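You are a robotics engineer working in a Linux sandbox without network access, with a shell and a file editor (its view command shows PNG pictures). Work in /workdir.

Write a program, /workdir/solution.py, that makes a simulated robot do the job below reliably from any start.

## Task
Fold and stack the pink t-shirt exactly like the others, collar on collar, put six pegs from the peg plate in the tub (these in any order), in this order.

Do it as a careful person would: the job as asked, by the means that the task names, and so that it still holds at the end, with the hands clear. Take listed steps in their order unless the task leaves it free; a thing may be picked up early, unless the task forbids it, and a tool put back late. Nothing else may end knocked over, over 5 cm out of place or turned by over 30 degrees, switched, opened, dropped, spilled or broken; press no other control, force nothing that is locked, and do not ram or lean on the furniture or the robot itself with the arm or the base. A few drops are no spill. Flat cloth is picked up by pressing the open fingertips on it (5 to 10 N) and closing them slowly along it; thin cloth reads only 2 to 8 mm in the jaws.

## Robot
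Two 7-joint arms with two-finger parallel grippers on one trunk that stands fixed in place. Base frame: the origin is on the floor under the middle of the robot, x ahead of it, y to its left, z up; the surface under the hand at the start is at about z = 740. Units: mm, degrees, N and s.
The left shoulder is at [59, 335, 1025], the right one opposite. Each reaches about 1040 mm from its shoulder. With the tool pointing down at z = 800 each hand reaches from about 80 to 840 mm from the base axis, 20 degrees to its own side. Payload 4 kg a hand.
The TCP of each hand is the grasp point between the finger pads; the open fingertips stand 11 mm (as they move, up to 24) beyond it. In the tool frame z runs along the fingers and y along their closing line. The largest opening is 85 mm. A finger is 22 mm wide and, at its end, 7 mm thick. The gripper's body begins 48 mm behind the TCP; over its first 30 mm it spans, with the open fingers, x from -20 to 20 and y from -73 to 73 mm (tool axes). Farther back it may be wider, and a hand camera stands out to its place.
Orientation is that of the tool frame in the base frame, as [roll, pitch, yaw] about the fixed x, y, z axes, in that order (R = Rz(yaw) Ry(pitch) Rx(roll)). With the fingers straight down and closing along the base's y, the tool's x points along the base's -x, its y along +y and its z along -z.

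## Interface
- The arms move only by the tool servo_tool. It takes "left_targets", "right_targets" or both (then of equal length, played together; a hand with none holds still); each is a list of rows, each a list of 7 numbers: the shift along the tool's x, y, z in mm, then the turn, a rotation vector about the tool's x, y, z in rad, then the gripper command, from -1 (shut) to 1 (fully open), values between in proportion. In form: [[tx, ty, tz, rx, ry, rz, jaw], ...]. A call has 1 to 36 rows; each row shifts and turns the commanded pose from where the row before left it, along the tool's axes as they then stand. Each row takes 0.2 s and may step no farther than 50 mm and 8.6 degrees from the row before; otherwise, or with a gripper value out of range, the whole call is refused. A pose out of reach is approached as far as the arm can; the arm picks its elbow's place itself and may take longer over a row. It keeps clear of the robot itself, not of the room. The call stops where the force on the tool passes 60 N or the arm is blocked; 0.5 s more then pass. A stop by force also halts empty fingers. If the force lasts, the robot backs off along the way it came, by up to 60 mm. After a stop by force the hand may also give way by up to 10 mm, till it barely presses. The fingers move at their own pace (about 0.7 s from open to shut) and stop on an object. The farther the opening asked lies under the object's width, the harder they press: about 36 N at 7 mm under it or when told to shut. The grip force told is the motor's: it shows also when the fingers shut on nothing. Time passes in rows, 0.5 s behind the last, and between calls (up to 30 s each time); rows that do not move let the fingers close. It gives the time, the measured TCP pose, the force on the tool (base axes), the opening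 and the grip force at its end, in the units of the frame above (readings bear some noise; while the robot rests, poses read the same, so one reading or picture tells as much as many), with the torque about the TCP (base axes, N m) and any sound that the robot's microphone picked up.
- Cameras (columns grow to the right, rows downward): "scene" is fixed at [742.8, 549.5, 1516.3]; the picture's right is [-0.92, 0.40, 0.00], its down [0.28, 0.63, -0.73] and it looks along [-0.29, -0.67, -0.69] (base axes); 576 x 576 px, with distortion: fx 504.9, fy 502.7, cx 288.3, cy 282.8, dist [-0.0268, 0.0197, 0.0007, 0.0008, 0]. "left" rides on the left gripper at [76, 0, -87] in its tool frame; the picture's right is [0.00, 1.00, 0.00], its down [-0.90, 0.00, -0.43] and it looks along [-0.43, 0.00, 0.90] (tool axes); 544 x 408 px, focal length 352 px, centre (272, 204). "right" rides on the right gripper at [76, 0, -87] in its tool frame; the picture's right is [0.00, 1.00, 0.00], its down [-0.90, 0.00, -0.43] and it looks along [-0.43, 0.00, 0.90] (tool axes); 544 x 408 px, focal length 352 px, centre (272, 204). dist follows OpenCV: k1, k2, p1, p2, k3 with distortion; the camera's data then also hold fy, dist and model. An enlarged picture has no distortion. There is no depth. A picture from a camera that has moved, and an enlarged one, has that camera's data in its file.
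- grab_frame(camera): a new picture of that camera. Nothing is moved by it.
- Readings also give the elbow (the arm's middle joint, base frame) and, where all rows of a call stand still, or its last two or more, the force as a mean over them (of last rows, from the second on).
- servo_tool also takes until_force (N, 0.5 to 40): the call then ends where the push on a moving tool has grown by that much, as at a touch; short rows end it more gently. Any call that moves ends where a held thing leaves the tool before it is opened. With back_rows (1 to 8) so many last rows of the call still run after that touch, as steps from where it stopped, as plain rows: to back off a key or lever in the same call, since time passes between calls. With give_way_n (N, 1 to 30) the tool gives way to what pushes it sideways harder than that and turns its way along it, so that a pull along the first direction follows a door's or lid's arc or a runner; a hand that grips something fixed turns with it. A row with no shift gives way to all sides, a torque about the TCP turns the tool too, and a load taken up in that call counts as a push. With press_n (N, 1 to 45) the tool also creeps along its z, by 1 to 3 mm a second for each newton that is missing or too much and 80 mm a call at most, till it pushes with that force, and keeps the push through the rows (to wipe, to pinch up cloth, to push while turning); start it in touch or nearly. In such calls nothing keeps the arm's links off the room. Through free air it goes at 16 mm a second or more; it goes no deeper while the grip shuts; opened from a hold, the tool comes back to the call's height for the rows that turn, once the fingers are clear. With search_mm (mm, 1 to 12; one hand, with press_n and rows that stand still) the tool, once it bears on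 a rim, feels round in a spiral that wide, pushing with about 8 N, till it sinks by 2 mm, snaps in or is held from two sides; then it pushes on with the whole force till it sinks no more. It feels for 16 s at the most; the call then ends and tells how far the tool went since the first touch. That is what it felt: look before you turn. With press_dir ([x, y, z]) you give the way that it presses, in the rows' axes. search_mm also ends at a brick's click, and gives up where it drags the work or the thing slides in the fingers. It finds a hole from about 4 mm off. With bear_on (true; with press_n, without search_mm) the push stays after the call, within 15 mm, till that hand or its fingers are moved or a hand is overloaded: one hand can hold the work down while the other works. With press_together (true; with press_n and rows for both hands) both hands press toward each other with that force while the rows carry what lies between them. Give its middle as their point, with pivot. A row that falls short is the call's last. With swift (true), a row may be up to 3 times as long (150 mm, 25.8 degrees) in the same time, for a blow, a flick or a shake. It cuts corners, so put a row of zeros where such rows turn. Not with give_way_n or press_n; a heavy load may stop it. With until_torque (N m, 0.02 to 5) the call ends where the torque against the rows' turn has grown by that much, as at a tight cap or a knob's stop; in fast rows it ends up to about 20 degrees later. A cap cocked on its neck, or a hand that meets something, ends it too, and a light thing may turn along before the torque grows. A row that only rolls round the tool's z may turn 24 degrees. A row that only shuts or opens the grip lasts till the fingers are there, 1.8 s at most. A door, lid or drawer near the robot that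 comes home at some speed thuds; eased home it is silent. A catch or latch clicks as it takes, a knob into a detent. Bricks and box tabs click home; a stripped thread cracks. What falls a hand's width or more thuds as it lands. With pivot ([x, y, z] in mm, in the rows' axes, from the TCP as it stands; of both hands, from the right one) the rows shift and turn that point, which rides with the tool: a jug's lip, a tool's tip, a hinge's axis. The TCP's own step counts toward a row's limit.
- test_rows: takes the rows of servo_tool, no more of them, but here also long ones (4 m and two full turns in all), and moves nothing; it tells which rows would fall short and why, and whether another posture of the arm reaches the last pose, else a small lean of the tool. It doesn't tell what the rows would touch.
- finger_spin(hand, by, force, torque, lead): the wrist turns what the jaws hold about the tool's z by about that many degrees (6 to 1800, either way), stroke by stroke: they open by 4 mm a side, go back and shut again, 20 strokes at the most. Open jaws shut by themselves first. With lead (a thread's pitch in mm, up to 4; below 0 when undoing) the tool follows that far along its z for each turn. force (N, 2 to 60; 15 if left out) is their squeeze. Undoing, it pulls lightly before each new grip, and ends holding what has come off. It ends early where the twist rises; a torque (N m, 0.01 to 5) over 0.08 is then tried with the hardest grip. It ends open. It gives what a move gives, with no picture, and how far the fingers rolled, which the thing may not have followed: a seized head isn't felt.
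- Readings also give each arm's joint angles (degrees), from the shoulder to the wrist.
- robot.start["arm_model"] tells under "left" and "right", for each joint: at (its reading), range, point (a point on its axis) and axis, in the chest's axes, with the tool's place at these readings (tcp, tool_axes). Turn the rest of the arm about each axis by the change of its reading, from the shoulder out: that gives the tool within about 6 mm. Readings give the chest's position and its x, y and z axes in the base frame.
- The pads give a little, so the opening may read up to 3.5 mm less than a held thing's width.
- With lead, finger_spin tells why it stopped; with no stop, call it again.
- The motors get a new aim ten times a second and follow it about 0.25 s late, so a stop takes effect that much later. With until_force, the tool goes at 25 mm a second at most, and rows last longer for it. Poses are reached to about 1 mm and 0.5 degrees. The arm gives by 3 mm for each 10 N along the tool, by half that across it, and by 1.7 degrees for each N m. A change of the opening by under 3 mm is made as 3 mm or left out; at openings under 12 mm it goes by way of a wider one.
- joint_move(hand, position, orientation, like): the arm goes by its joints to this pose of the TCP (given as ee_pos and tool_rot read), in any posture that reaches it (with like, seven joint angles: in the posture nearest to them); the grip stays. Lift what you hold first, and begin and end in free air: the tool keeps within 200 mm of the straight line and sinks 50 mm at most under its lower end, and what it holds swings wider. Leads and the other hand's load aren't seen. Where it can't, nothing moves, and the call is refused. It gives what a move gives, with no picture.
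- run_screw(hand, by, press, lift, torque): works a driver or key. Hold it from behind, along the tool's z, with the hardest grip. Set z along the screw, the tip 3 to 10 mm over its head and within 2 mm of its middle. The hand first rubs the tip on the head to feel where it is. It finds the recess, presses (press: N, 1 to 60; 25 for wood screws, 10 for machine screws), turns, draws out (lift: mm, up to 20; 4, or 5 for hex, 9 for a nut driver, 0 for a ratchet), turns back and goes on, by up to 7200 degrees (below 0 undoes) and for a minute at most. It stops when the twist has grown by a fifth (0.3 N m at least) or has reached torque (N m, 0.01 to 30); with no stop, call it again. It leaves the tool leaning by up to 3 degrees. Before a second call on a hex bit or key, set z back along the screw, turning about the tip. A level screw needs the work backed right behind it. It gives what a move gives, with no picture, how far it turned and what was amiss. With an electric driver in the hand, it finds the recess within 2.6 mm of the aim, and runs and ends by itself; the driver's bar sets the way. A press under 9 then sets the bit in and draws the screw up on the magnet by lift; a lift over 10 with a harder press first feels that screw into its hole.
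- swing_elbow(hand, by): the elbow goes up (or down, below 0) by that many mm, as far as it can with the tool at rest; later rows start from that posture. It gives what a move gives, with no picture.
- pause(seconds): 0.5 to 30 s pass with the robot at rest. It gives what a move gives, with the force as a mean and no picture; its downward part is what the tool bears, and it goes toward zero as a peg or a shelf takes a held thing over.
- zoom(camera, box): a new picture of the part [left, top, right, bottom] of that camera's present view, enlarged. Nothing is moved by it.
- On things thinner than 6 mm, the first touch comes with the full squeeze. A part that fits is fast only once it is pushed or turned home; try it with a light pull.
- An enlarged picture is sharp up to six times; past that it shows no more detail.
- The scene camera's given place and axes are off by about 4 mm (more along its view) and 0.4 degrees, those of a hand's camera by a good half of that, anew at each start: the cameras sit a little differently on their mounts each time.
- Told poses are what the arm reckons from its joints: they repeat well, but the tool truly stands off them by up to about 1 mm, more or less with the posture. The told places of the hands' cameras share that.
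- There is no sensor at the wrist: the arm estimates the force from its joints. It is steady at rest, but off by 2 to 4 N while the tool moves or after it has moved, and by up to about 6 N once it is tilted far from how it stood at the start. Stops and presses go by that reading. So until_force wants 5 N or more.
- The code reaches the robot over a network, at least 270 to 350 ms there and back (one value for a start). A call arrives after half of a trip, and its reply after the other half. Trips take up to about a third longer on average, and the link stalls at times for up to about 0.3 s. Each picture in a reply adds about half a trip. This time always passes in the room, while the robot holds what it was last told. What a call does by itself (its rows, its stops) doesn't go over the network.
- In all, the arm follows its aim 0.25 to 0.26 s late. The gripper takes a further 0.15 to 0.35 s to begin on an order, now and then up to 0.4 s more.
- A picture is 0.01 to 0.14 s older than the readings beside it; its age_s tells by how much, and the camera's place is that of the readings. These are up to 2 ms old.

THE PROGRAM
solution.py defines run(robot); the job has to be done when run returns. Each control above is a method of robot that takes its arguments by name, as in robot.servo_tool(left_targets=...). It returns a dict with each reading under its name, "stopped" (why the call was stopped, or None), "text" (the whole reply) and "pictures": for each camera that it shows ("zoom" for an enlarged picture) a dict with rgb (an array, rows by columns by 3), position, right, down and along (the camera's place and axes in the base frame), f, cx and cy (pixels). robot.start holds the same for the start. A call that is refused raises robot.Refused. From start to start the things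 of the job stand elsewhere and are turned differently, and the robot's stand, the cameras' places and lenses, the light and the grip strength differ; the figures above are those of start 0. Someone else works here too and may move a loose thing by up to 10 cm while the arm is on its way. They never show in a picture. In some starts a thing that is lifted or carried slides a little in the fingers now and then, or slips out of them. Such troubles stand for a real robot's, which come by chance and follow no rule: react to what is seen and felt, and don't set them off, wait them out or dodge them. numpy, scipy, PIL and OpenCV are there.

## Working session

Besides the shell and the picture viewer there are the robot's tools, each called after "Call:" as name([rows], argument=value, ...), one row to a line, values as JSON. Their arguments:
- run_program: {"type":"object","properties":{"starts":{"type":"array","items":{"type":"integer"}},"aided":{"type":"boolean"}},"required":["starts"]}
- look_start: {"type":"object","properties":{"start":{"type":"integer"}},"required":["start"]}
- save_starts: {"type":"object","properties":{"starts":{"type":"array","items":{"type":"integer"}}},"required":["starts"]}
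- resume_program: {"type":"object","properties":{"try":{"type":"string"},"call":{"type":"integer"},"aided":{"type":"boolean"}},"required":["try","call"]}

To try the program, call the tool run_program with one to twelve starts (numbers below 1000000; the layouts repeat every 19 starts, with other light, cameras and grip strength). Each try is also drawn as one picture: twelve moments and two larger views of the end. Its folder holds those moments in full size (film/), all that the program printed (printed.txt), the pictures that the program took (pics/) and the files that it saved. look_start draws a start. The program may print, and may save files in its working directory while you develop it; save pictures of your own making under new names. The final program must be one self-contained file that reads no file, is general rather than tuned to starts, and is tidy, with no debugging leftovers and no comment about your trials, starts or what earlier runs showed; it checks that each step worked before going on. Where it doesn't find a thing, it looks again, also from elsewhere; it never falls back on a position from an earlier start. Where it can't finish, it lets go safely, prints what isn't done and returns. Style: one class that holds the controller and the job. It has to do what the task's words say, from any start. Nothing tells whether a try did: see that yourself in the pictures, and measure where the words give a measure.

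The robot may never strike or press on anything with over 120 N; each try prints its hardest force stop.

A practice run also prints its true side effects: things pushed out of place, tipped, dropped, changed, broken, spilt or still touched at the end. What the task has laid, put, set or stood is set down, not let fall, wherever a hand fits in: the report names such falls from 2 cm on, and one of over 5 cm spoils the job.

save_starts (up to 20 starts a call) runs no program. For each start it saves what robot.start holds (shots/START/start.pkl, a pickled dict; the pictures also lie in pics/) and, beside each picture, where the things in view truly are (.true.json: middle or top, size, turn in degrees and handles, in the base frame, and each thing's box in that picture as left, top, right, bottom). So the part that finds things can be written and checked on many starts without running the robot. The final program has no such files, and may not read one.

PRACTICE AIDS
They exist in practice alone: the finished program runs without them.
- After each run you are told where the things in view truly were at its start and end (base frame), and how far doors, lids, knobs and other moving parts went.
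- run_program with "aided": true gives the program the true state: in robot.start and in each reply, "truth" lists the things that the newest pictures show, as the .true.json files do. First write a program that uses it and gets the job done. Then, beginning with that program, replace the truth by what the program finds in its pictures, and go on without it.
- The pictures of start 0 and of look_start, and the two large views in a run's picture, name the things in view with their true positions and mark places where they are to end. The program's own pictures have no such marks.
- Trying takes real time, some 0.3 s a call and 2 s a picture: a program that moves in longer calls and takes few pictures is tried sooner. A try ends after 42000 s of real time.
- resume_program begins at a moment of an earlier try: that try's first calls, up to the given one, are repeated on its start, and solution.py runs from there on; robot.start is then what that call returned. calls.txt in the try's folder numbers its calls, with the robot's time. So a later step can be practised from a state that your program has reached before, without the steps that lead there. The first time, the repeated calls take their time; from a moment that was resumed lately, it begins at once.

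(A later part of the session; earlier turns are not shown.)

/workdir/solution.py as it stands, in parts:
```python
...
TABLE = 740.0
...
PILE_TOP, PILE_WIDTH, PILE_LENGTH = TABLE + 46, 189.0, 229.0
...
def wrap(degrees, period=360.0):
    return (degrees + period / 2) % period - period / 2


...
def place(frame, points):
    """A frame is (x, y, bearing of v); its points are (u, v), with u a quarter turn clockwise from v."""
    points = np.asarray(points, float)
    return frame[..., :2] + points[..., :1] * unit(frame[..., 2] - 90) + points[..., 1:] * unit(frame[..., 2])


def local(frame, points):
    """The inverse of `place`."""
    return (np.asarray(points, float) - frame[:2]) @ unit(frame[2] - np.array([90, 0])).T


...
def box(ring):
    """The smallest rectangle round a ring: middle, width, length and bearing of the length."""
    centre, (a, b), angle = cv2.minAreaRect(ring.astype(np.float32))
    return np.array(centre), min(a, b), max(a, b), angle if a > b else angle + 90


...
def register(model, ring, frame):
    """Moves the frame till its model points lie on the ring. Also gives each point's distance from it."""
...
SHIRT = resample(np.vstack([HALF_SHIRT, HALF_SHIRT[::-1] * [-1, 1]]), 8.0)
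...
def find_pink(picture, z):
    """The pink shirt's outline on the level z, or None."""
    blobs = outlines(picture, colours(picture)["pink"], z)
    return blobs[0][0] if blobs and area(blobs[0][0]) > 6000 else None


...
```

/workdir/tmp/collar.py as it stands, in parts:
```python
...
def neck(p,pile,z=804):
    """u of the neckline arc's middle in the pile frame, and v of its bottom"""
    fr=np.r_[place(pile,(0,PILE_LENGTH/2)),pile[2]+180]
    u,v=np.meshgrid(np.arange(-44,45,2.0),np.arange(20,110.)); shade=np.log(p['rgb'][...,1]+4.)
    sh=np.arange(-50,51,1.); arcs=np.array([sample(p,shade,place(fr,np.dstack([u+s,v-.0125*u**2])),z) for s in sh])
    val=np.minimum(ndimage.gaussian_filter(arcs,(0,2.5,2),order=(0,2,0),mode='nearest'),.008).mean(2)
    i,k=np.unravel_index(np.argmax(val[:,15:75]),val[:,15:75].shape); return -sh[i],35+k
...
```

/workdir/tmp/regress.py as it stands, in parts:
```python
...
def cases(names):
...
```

View /workdir/tmp/v.png

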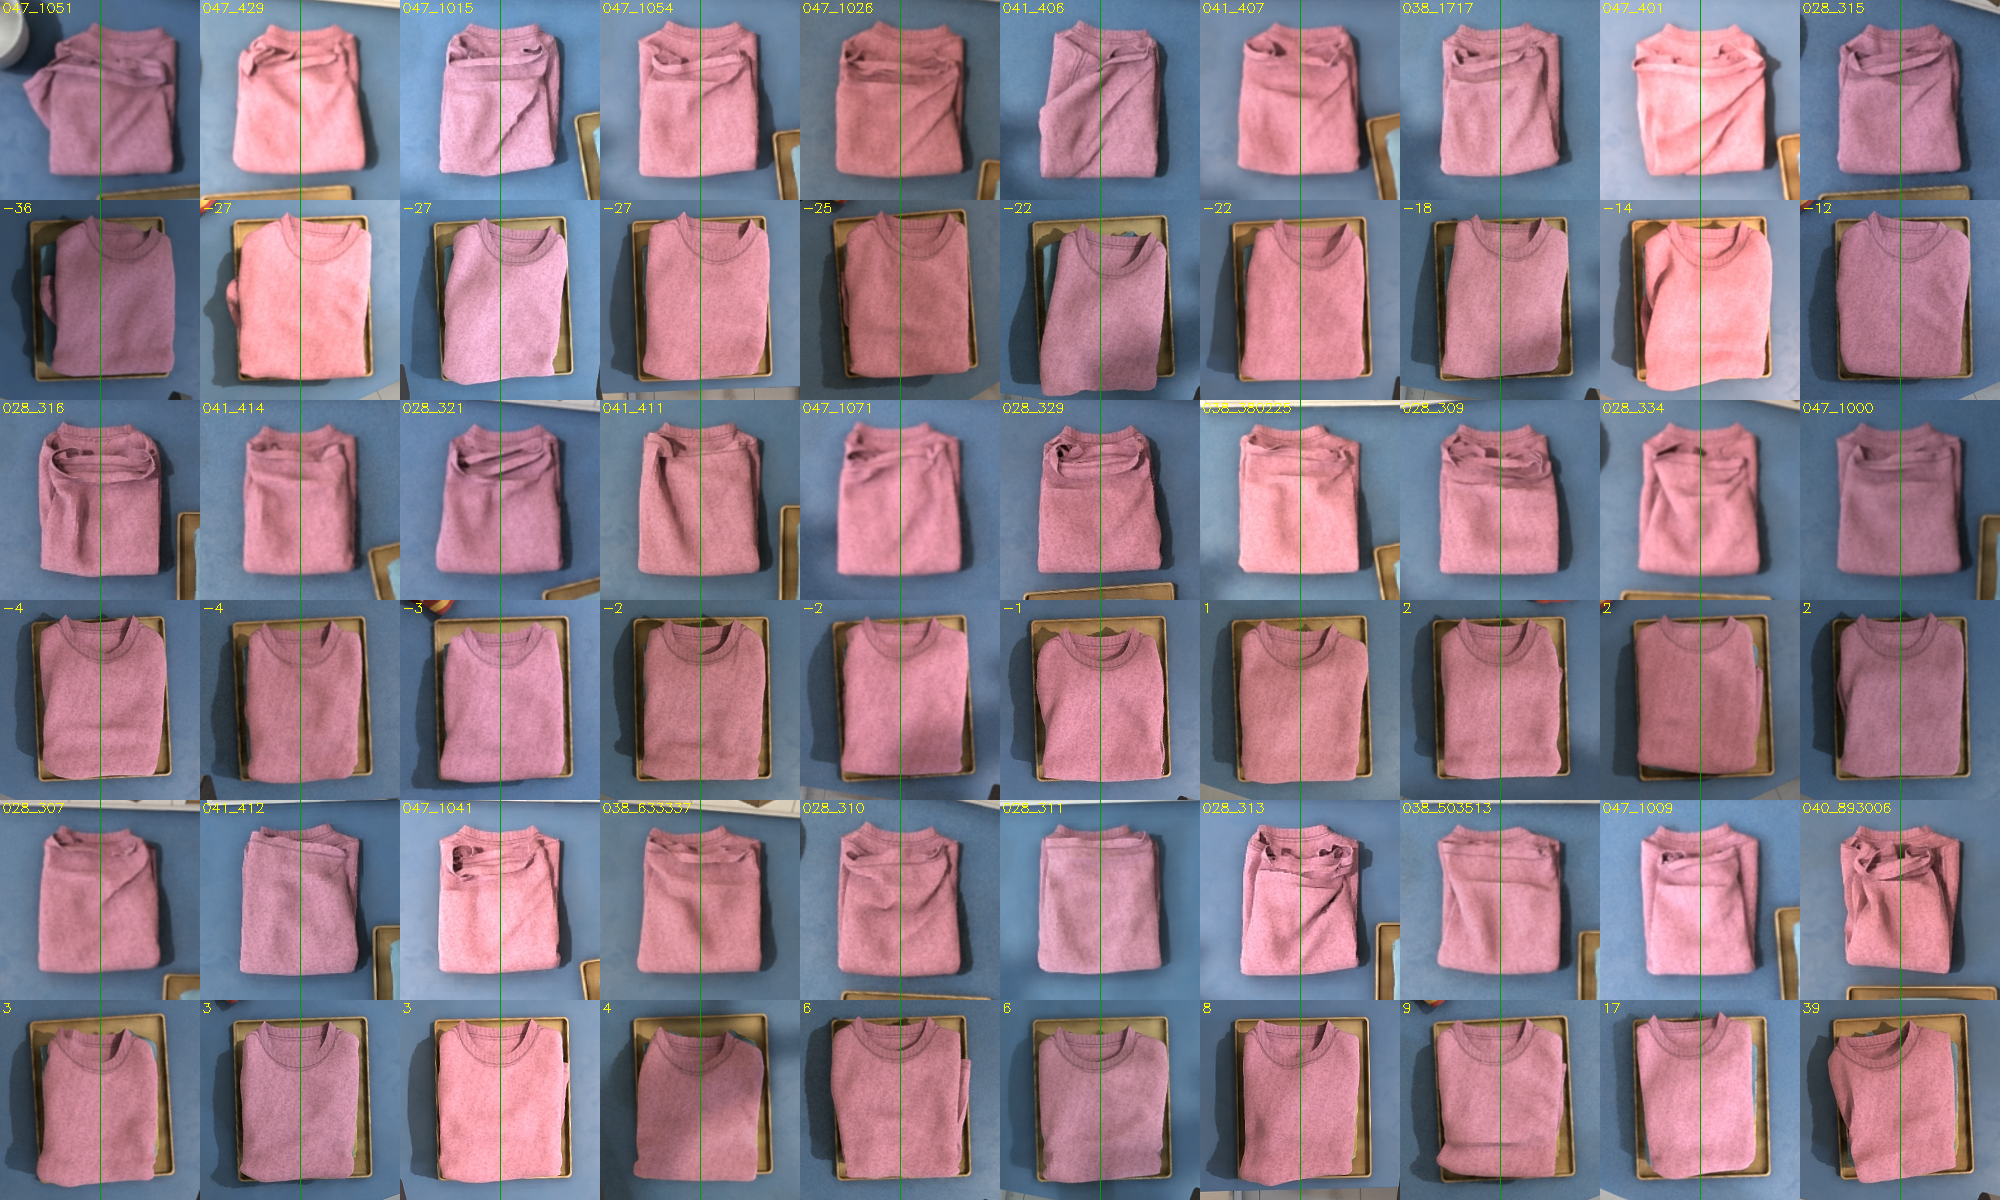

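```bash
cd /workdir && cat > tmp/regress3.py <<'EOF'
import sys; sys.path.insert(0,'/workdir'); sys.path.insert(0,'/workdir/tmp')
from collar import *
C=pickle.load(open('tmp/cases.pkl','rb')); R=[]
for c in C:
    ring=find_pink(c['pk'],TABLE+6); ce,_,_,al=box(ring); fr=c['frame']; pk=np.r_[ce,fr[2]+wrap(al-fr[2],90)]
    o=local(pk,ring); end=o[o[:,1]>o[:,1].max()-45,0]; fm=(end.max()+end.min())/2; h=max(np.ptp(end)/2-24,57)
    vl,vr=[o[np.abs(o[:,0]-fm-s*h)<12,1].max() for s in(1,-1)]
    sh=o[o[:,1]<0,0]; shm=(sh.min()+sh.max())/2
    top=o[o[:,1]<o[:,1].min()+60,0]; tm=(top.min()+top.max())/2
    # collar from the model's collar part registered on the outline
    m=SHIRT[(np.abs(SHIRT[:,0])<72)&(SHIRT[:,1]<40)]; f2,mis=register(m,ring,fr.copy()); cu=local(pk,place(f2,(0,10)))[0]; tu=local(pk,place(fr,(0,10)))[0]
    nk=neck(c['fin'],c['pile'])[0]; fo=local(c['pile'],find_pink(c['fin'],PILE_TOP+18)); s2=fo[fo[:,1]>fo[:,1].max()-75,0]; f3=fo[fo[:,1]<fo[:,1].min()+60,0]
    R.append(dict(name=c['name'],nk=nk,fsh=(s2.max()+s2.min())/2,ffo=(f3.max()+f3.min())/2,skew=np.degrees((vl-vr)/(2*h)),fm=fm,shm=shm,tm=tm,cu=cu,tu=tu,ang=wrap(pk[2]-fr[2]),ca=wrap(f2[2]-pk[2]),turn=wrap(c['at'][2]-pk[2]),y=c['at'][1]))
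pickle.dump(R,open('tmp/reg.pkl','wb'))
EOF
python3 tmp/regress3.py; cat > tmp/regress4.py <<'EOF'
import pickle,numpy as np
R=pickle.load(open('tmp/reg.pkl','rb'))
def fit(S,y,ks):
    X=np.array([[r[k] for k in ks]+[1] for r in S]); Y=np.array([y(r) for r in S]); b=np.linalg.lstsq(X,Y,rcond=None)[0]; e=Y-X@b; s=e.std()*np.sqrt(len(Y)/(len(Y)-len(b)))
    se=s*np.sqrt(np.diag(np.linalg.inv(X.T@X))); print('  n',len(S),'sd %.1f -> %.1f'%(Y.std(),s),' '.join('%s %.2f±%.2f'%x for x in zip(ks+['1'],b,se))); return e
for nm,S in (('020',[r for r in R if r['name']<'025']),('025',[r for r in R if '025'<r['name']<'028']),('028+',[r for r in R if r['name']>'028'])):
    print(nm)
    for ks in (['skew','cu'],['skew','tu'],['skew','cu','shm','fm'],['skew','cu','tm','ang'],['skew','cu','turn','y']): e=fit(S,lambda r:r['nk'],ks)
    print(' shoulders'); fit(S,lambda r:r['fsh'],['skew','tm','shm']); print(' fold'); fit(S,lambda r:r['ffo'],['skew','fm','shm']); print(' neck-shoulders'); fit(S,lambda r:r['nk']-r['fsh'],['skew','cu','tm'])
e=fit(S,lambda r:r['nk'],['skew','cu'])
for r,x in zip(S,e): print(r['name'].ljust(11),' '.join('%s %5.1f'%(k,v) for k,v in r.items() if k!='name'),'res %.0f'%x)
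EOF
python3 tmp/regress4.py; for r in 025_start266 028_start307; do grep -c nearer runs/$r/solution.py; done
```

```text
020
  n 11 sd 10.7 -> 6.2 skew -4.61±1.13 cu -0.13±0.43 1 4.66±4.67
  n 11 sd 10.7 -> 6.2 skew -5.59±2.03 tu 0.24±0.53 1 3.52±2.56
  n 11 sd 10.7 -> 5.5 skew -3.96±1.11 cu -0.01±0.40 shm -2.59±2.34 fm -1.25±0.73 1 1.43±4.42
  n 11 sd 10.7 -> 4.3 skew -6.65±0.99 cu -0.40±0.31 tm -0.73±0.91 ang -1.88±0.60 1 9.42±3.55
  n 11 sd 10.7 -> 6.1 skew -5.07±1.20 cu -0.16±0.42 turn -0.06±0.22 y -0.03±0.02 1 -7.55±9.21
 shoulders
  n 11 sd 4.2 -> 4.2 skew -1.08±0.68 tm -0.23±1.06 shm -1.74±2.05 1 -4.55±1.79
 fold
  n 11 sd 4.1 -> 3.9 skew -0.36±0.69 fm 1.03±0.53 shm -1.42±1.62 1 0.86±2.02
 neck-shoulders
  n 11 sd 8.9 -> 6.5 skew -3.94±1.21 cu 0.12±0.45 tm -0.30±1.38 1 7.43±4.86
025
  n 11 sd 17.6 -> 9.6 skew -6.26±1.18 cu -0.87±0.94 1 10.34±5.81
  n 11 sd 17.6 -> 9.8 skew -5.81±1.15 tu -0.46±0.66 1 6.44±4.15
  n 11 sd 17.6 -> 8.8 skew -5.81±1.11 cu 0.07±1.02 shm -2.45±2.48 fm 5.79±3.17 1 8.14±5.94
  n 11 sd 17.6 -> 10.4 skew -5.89±1.44 cu -0.43±1.13 tm -1.11±1.91 ang -1.24±2.20 1 8.05±7.80
  n 11 sd 17.6 -> 10.7 skew -5.83±1.45 cu -0.78±1.08 turn -0.28±0.46 y -0.02±0.04 1 0.62±19.82
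 shoulders
  n 11 sd 4.9 -> 2.5 skew -1.88±0.34 tm 2.66±0.76 shm -2.24±1.16 1 0.72±1.27
 fold
  n 11 sd 3.3 -> 3.8 skew -0.09±0.44 fm 1.27±1.26 shm 0.06±0.96 1 3.51±1.76
 neck-shoulders
  n 11 sd 15.3 -> 9.3 skew -3.88±1.28 cu -0.09±0.98 tm -3.08±1.66 1 4.69±6.85
028+
  n 39 sd 13.8 -> 8.5 skew -2.91±0.70 cu 0.87±0.13 1 -3.32±1.53
  n 39 sd 13.8 -> 10.0 skew -3.55±0.82 tu 0.80±0.17 1 -0.80±1.76
  n 39 sd 13.8 -> 8.6 skew -3.02±0.72 cu 0.97±0.15 shm -0.25±0.89 fm -0.63±0.51 1 -4.06±1.65
  n 39 sd 13.8 -> 8.7 skew -3.02±0.73 cu 0.94±0.17 tm -0.47±0.55 ang -0.19±0.52 1 -3.94±1.75
  n 39 sd 13.8 -> 8.7 skew -3.07±0.78 cu 0.89±0.14 turn 0.16±0.20 y -0.02±0.02 1 -12.37±11.20
 shoulders
  n 39 sd 6.5 -> 5.2 skew -1.42±0.43 tm 0.91±0.29 shm -0.36±0.63 1 -2.88±0.95
 fold
  n 39 sd 5.2 -> 4.1 skew -0.51±0.34 fm 0.93±0.21 shm -0.78±0.42 1 -1.38±0.74
 neck-shoulders
  n 39 sd 8.8 -> 5.2 skew -1.56±0.43 cu 0.76±0.10 tm -0.87±0.32 1 -0.19±1.05
  n 39 sd 13.8 -> 8.5 skew -2.91±0.70 cu 0.87±0.13 1 -3.32±1.53
028_307     nk   3.0 fsh  -1.0 ffo   6.8 skew   1.6 fm   0.0 shm   0.6 tm   0.1 cu   7.4 tu  -8.8 ang   2.4 ca  -1.1 turn   2.0 y -495.5 res 5
028_309     nk   2.0 fsh  -2.0 ffo  -3.9 skew   0.1 fm  -0.0 shm   1.2 tm   4.2 cu   6.9 tu  10.5 ang  -6.6 ca   0.3 turn  30.3 y -376.3 res -0
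028_310     nk   6.0 fsh  -1.1 ffo  -1.5 skew  -0.8 fm  -0.1 shm   1.7 tm   0.5 cu   1.7 tu  -3.3 ang   3.2 ca  -4.1 turn  -1.4 y -524.5 res 6
028_311     nk   6.0 fsh  -4.8 ffo  -4.6 skew   1.6 fm   0.0 shm  -0.1 tm   0.5 cu  11.1 tu   6.4 ang   0.2 ca   1.8 turn  23.7 y -398.3 res 4
028_313     nk   8.0 fsh  -2.2 ffo   4.9 skew   3.2 fm  -0.0 shm  -2.0 tm  -3.4 cu   7.2 tu   4.0 ang   0.2 ca   0.5 turn   1.0 y -521.1 res 14
028_315     nk -12.0 fsh  -6.6 ffo  -1.4 skew   1.0 fm   0.0 shm   0.9 tm   0.8 cu  -2.3 tu   3.4 ang   0.6 ca   0.9 turn   4.4 y -606.9 res -4
028_316     nk  -4.0 fsh  -4.4 ffo  -2.5 skew  -1.7 fm  -1.7 shm   0.0 tm  -0.1 cu   4.7 tu  -3.3 ang   1.2 ca  -0.2 turn   2.1 y -538.3 res -10
028_321     nk  -3.0 fsh  -5.5 ffo  -3.6 skew   0.7 fm  -0.0 shm  -3.1 tm  -5.3 cu -10.0 tu -10.0 ang   2.6 ca   0.5 turn  15.1 y -538.8 res 11
028_322     nk -11.0 fsh -12.6 ffo  -7.1 skew   1.5 fm  -1.2 shm  -0.0 tm  -0.6 cu  11.3 tu   5.4 ang   2.2 ca   0.8 turn  -4.2 y -556.3 res -13
028_329     nk  -1.0 fsh  -0.3 ffo  -5.5 skew   1.7 fm   0.0 shm   3.0 tm   3.4 cu   1.0 tu   5.9 ang  -2.4 ca   0.6 turn   5.7 y -487.5 res 6
028_334     nk   2.0 fsh   4.7 ffo   4.2 skew  -0.9 fm   0.0 shm   1.0 tm  -0.8 cu  -5.8 tu  -9.4 ang   0.2 ca   0.7 turn   0.1 y -571.4 res 8
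038_1717    nk -18.0 fsh -14.2 ffo  -2.9 skew   4.3 fm   0.1 shm  -2.6 tm  -1.9 cu   7.1 tu   8.9 ang  -4.2 ca   3.1 turn  21.5 y -408.3 res -8
038_4768    nk   1.0 fsh  -8.0 ffo  -3.4 skew  -0.6 fm  -1.2 shm  -0.0 tm   0.1 cu  14.0 tu   3.1 ang   1.2 ca  -0.3 turn  -7.6 y -538.0 res -10
038_14774   nk   1.0 fsh  -3.5 ffo   2.4 skew   1.9 fm   0.0 shm  -0.5 tm  -1.4 cu   4.0 tu   6.7 ang  -1.6 ca   0.6 turn   2.8 y -535.1 res 6
038_19016   nk  -6.0 fsh   1.1 ffo   0.4 skew  -0.8 fm  -0.1 shm   0.9 tm  -0.7 cu  -2.1 tu -11.2 ang   4.1 ca  -2.9 turn   8.5 y -460.3 res -3
038_58904   nk  -7.0 fsh  -5.0 ffo  -4.8 skew   4.6 fm  -0.2 shm   0.0 tm  -2.0 cu   3.0 tu  -1.9 ang  -1.8 ca   4.0 turn  19.1 y -422.4 res 7
038_97851   nk  -5.0 fsh  -5.9 ffo  -3.3 skew   1.4 fm   0.0 shm  -1.5 tm  -1.8 cu   5.5 tu   2.4 ang   1.2 ca   0.8 turn   5.8 y -598.1 res -2
038_228022  nk   1.0 fsh  -3.1 ffo  -6.1 skew   0.9 fm  -1.8 shm   0.0 tm   1.9 cu   1.2 tu  -2.1 ang   0.8 ca  -0.1 turn   0.5 y -512.2 res 6
038_380225  nk   1.0 fsh  -6.7 ffo  -0.1 skew   0.2 fm  -0.0 shm   0.3 tm  -0.1 cu  15.5 tu   1.8 ang   0.5 ca   0.1 turn  12.2 y -465.8 res -9
038_503513  nk   9.0 fsh  -3.0 ffo   5.4 skew  -1.8 fm   0.3 shm   0.7 tm   1.5 cu  14.2 tu   1.8 ang   1.1 ca   1.0 turn   2.7 y -525.9 res -5
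038_633337  nk   4.0 fsh  -2.8 ffo   6.2 skew   0.7 fm  -0.0 shm  -4.4 tm  -3.6 cu  15.1 tu  15.1 ang  -5.5 ca   3.5 turn  -2.8 y -209.7 res -4
040_893006  nk  39.0 fsh  14.5 ffo  -3.3 skew  -5.8 fm   0.3 shm   0.0 tm   0.0 cu   9.0 tu   8.9 ang  -3.2 ca   1.8 turn   2.5 y -487.5 res 18
041_406     nk -22.0 fsh -16.2 ffo   1.4 skew   0.2 fm   0.8 shm  -5.5 tm  -8.9 cu -16.6 tu -18.1 ang   7.7 ca  -6.6 turn  15.1 y -384.2 res -4
041_407     nk -22.0 fsh  -8.7 ffo  -4.3 skew  -0.6 fm   0.0 shm   0.6 tm  -0.1 cu  -9.2 tu -11.1 ang   0.6 ca  -0.9 turn  13.0 y -381.8 res -12
041_408     nk  -0.0 fsh  -2.3 ffo   0.0 skew   0.2 fm  -1.8 shm  -0.0 tm  -0.0 cu   5.3 tu   3.4 ang   0.5 ca  -0.2 turn   0.1 y -510.3 res -1
041_411     nk  -2.0 fsh  -7.2 ffo  -2.0 skew   0.6 fm  -0.0 shm   0.4 tm  -2.6 cu   3.0 tu   7.4 ang  -1.9 ca   0.5 turn   0.6 y -546.4 res 1
041_412     nk   3.0 fsh  -0.1 ffo   4.1 skew   0.7 fm  -0.0 shm  -1.7 tm  -2.7 cu   8.4 tu   2.8 ang  -2.2 ca   3.0 turn   3.2 y -527.8 res 1
041_414     nk  -4.0 fsh  -7.8 ffo  -4.2 skew   0.4 fm   0.8 shm  -0.0 tm  -1.9 cu   2.8 tu   1.4 ang  -3.4 ca   2.2 turn  15.4 y -411.2 res -2
047_401     nk -14.0 fsh -12.0 ffo  -7.5 skew   2.0 fm  -7.5 shm   0.0 tm   0.2 cu  -2.8 tu  -1.5 ang   0.0 ca  -0.5 turn  10.7 y -568.3 res -3
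047_406     nk  -0.0 fsh  -2.4 ffo -13.3 skew   5.5 fm  -5.4 shm   0.0 tm   0.0 cu   7.2 tu   8.7 ang  -1.7 ca   1.2 turn  24.8 y -388.5 res 13
047_429     nk -27.0 fsh  -8.7 ffo  -3.2 skew   0.8 fm   0.0 shm   1.5 tm   1.8 cu  -7.1 tu   7.7 ang  -7.8 ca   1.4 turn   5.8 y -523.5 res -15
047_1000    nk   2.0 fsh  -3.5 ffo  -0.6 skew   0.2 fm   0.0 shm   0.0 tm   0.1 cu   8.1 tu   0.7 ang   2.6 ca   0.6 turn  -1.3 y -553.6 res -1
047_1009    nk  17.0 fsh   9.0 ffo  -1.6 skew   0.1 fm  -2.0 shm   0.0 tm  -0.2 cu  10.2 tu   5.6 ang  -1.5 ca   2.9 turn   5.8 y -537.9 res 12
047_1015    nk -27.0 fsh -13.4 ffo  -0.4 skew   3.9 fm   2.8 shm  -1.9 tm  -5.0 cu  -4.1 tu   4.0 ang  -0.1 ca   0.3 turn  12.7 y -395.6 res -9
047_1026    nk -25.0 fsh -10.3 ffo -14.4 skew   0.3 fm  -0.0 shm   0.2 tm  -2.7 cu -17.1 tu -20.2 ang   5.0 ca  -2.8 turn  -6.4 y -546.5 res -6
047_1041    nk   3.0 fsh  -5.7 ffo  -1.1 skew   2.0 fm  -0.0 shm  -0.1 tm  -0.6 cu   1.0 tu  -1.0 ang  -0.1 ca  -0.4 turn  10.1 y -454.7 res 11
047_1051    nk -36.0 fsh -20.9 ffo -18.9 skew   1.3 fm -18.2 shm   0.0 tm -16.6 cu -40.5 tu -35.6 ang   6.5 ca  -3.0 turn   7.5 y -548.2 res 6
047_1054    nk -27.0 fsh -12.4 ffo  -6.6 skew   3.3 fm   0.1 shm   1.1 tm   1.7 cu  -4.9 tu  -7.8 ang   1.2 ca  -0.5 turn   9.3 y -507.0 res -10
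047_1071    nk  -2.0 fsh  -8.7 ffo  -2.2 skew   1.2 fm   0.1 shm   0.1 tm  -3.1 cu  10.5 tu   4.7 ang   1.9 ca   0.5 turn  17.8 y -405.5 res -4
2
5
```

```bash
cd /workdir && wc -l src/*.py && ls tmp | head -100 && ls
```

```text
  159 src/a_head.py
  135 src/b_see.py
  300 src/c_arm.py
  623 src/d_job.py
  115 src/e_pegs.py
 1332 total
allpics.py
big.py
cases.pkl
clear.py
clear2.py
clear2_a.pkl
clear2_b.pkl
clear3.py
clear4.py
clear4_a.pkl
clear4_b.pkl
clear4_c.pkl
clear5.py
cmp.py
col.py
collar.py
collect.py
count
crease.py
crown.py
dbg.py
decide.py
dry2.py
dry39.py
dry41.py
e1.py
e2.py
e3.py
e39.py
e4.py
e40.py
e41.py
ed.py
edges.py
expo.py
expo.txt
face.py
face2.py
fin.py
fin2.py
final031.py
final035.py
final038.py
final_v5.py
fk2.py
flat.py
flat2.py
flat3.py
flat_038.pkl
flat_all.pkl
geo.py
grips.py
half.py
half2.py
half3.py
heap_pics.pkl
hem.py
hybrid.py
job_v4a.py
last.py
lay.py
m0.png
m1.png
m2.png
m3.png
m4.png
map406.py
o.png
pegchk.py
pegcol.py
pk.py
reachmax.py
reg.pkl
regress.py
regress2.py
regress3.py
regress4.py
replay.py
ringv.py
s3a.txt
s3b.txt
sat1.py
sat2.py
sat3.py
sat4.py
sat5.py
seq.png
seq.py
seq2.png
show.py
skew.py
slips.py
sol013.py
solution025.py
solution028.py
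src013
src016
src017
src019
src020
__pycache__
build.sh
core.py
dev.py
devjob.py
devlib.py
exp1.py
exp2.py
fake.py
final.py
job.py
mk.py
mm.py
mont.py
om.py
pics
runs
see.py
shots
solution.py
src
start0
strip.py
tmp
vis.py
```

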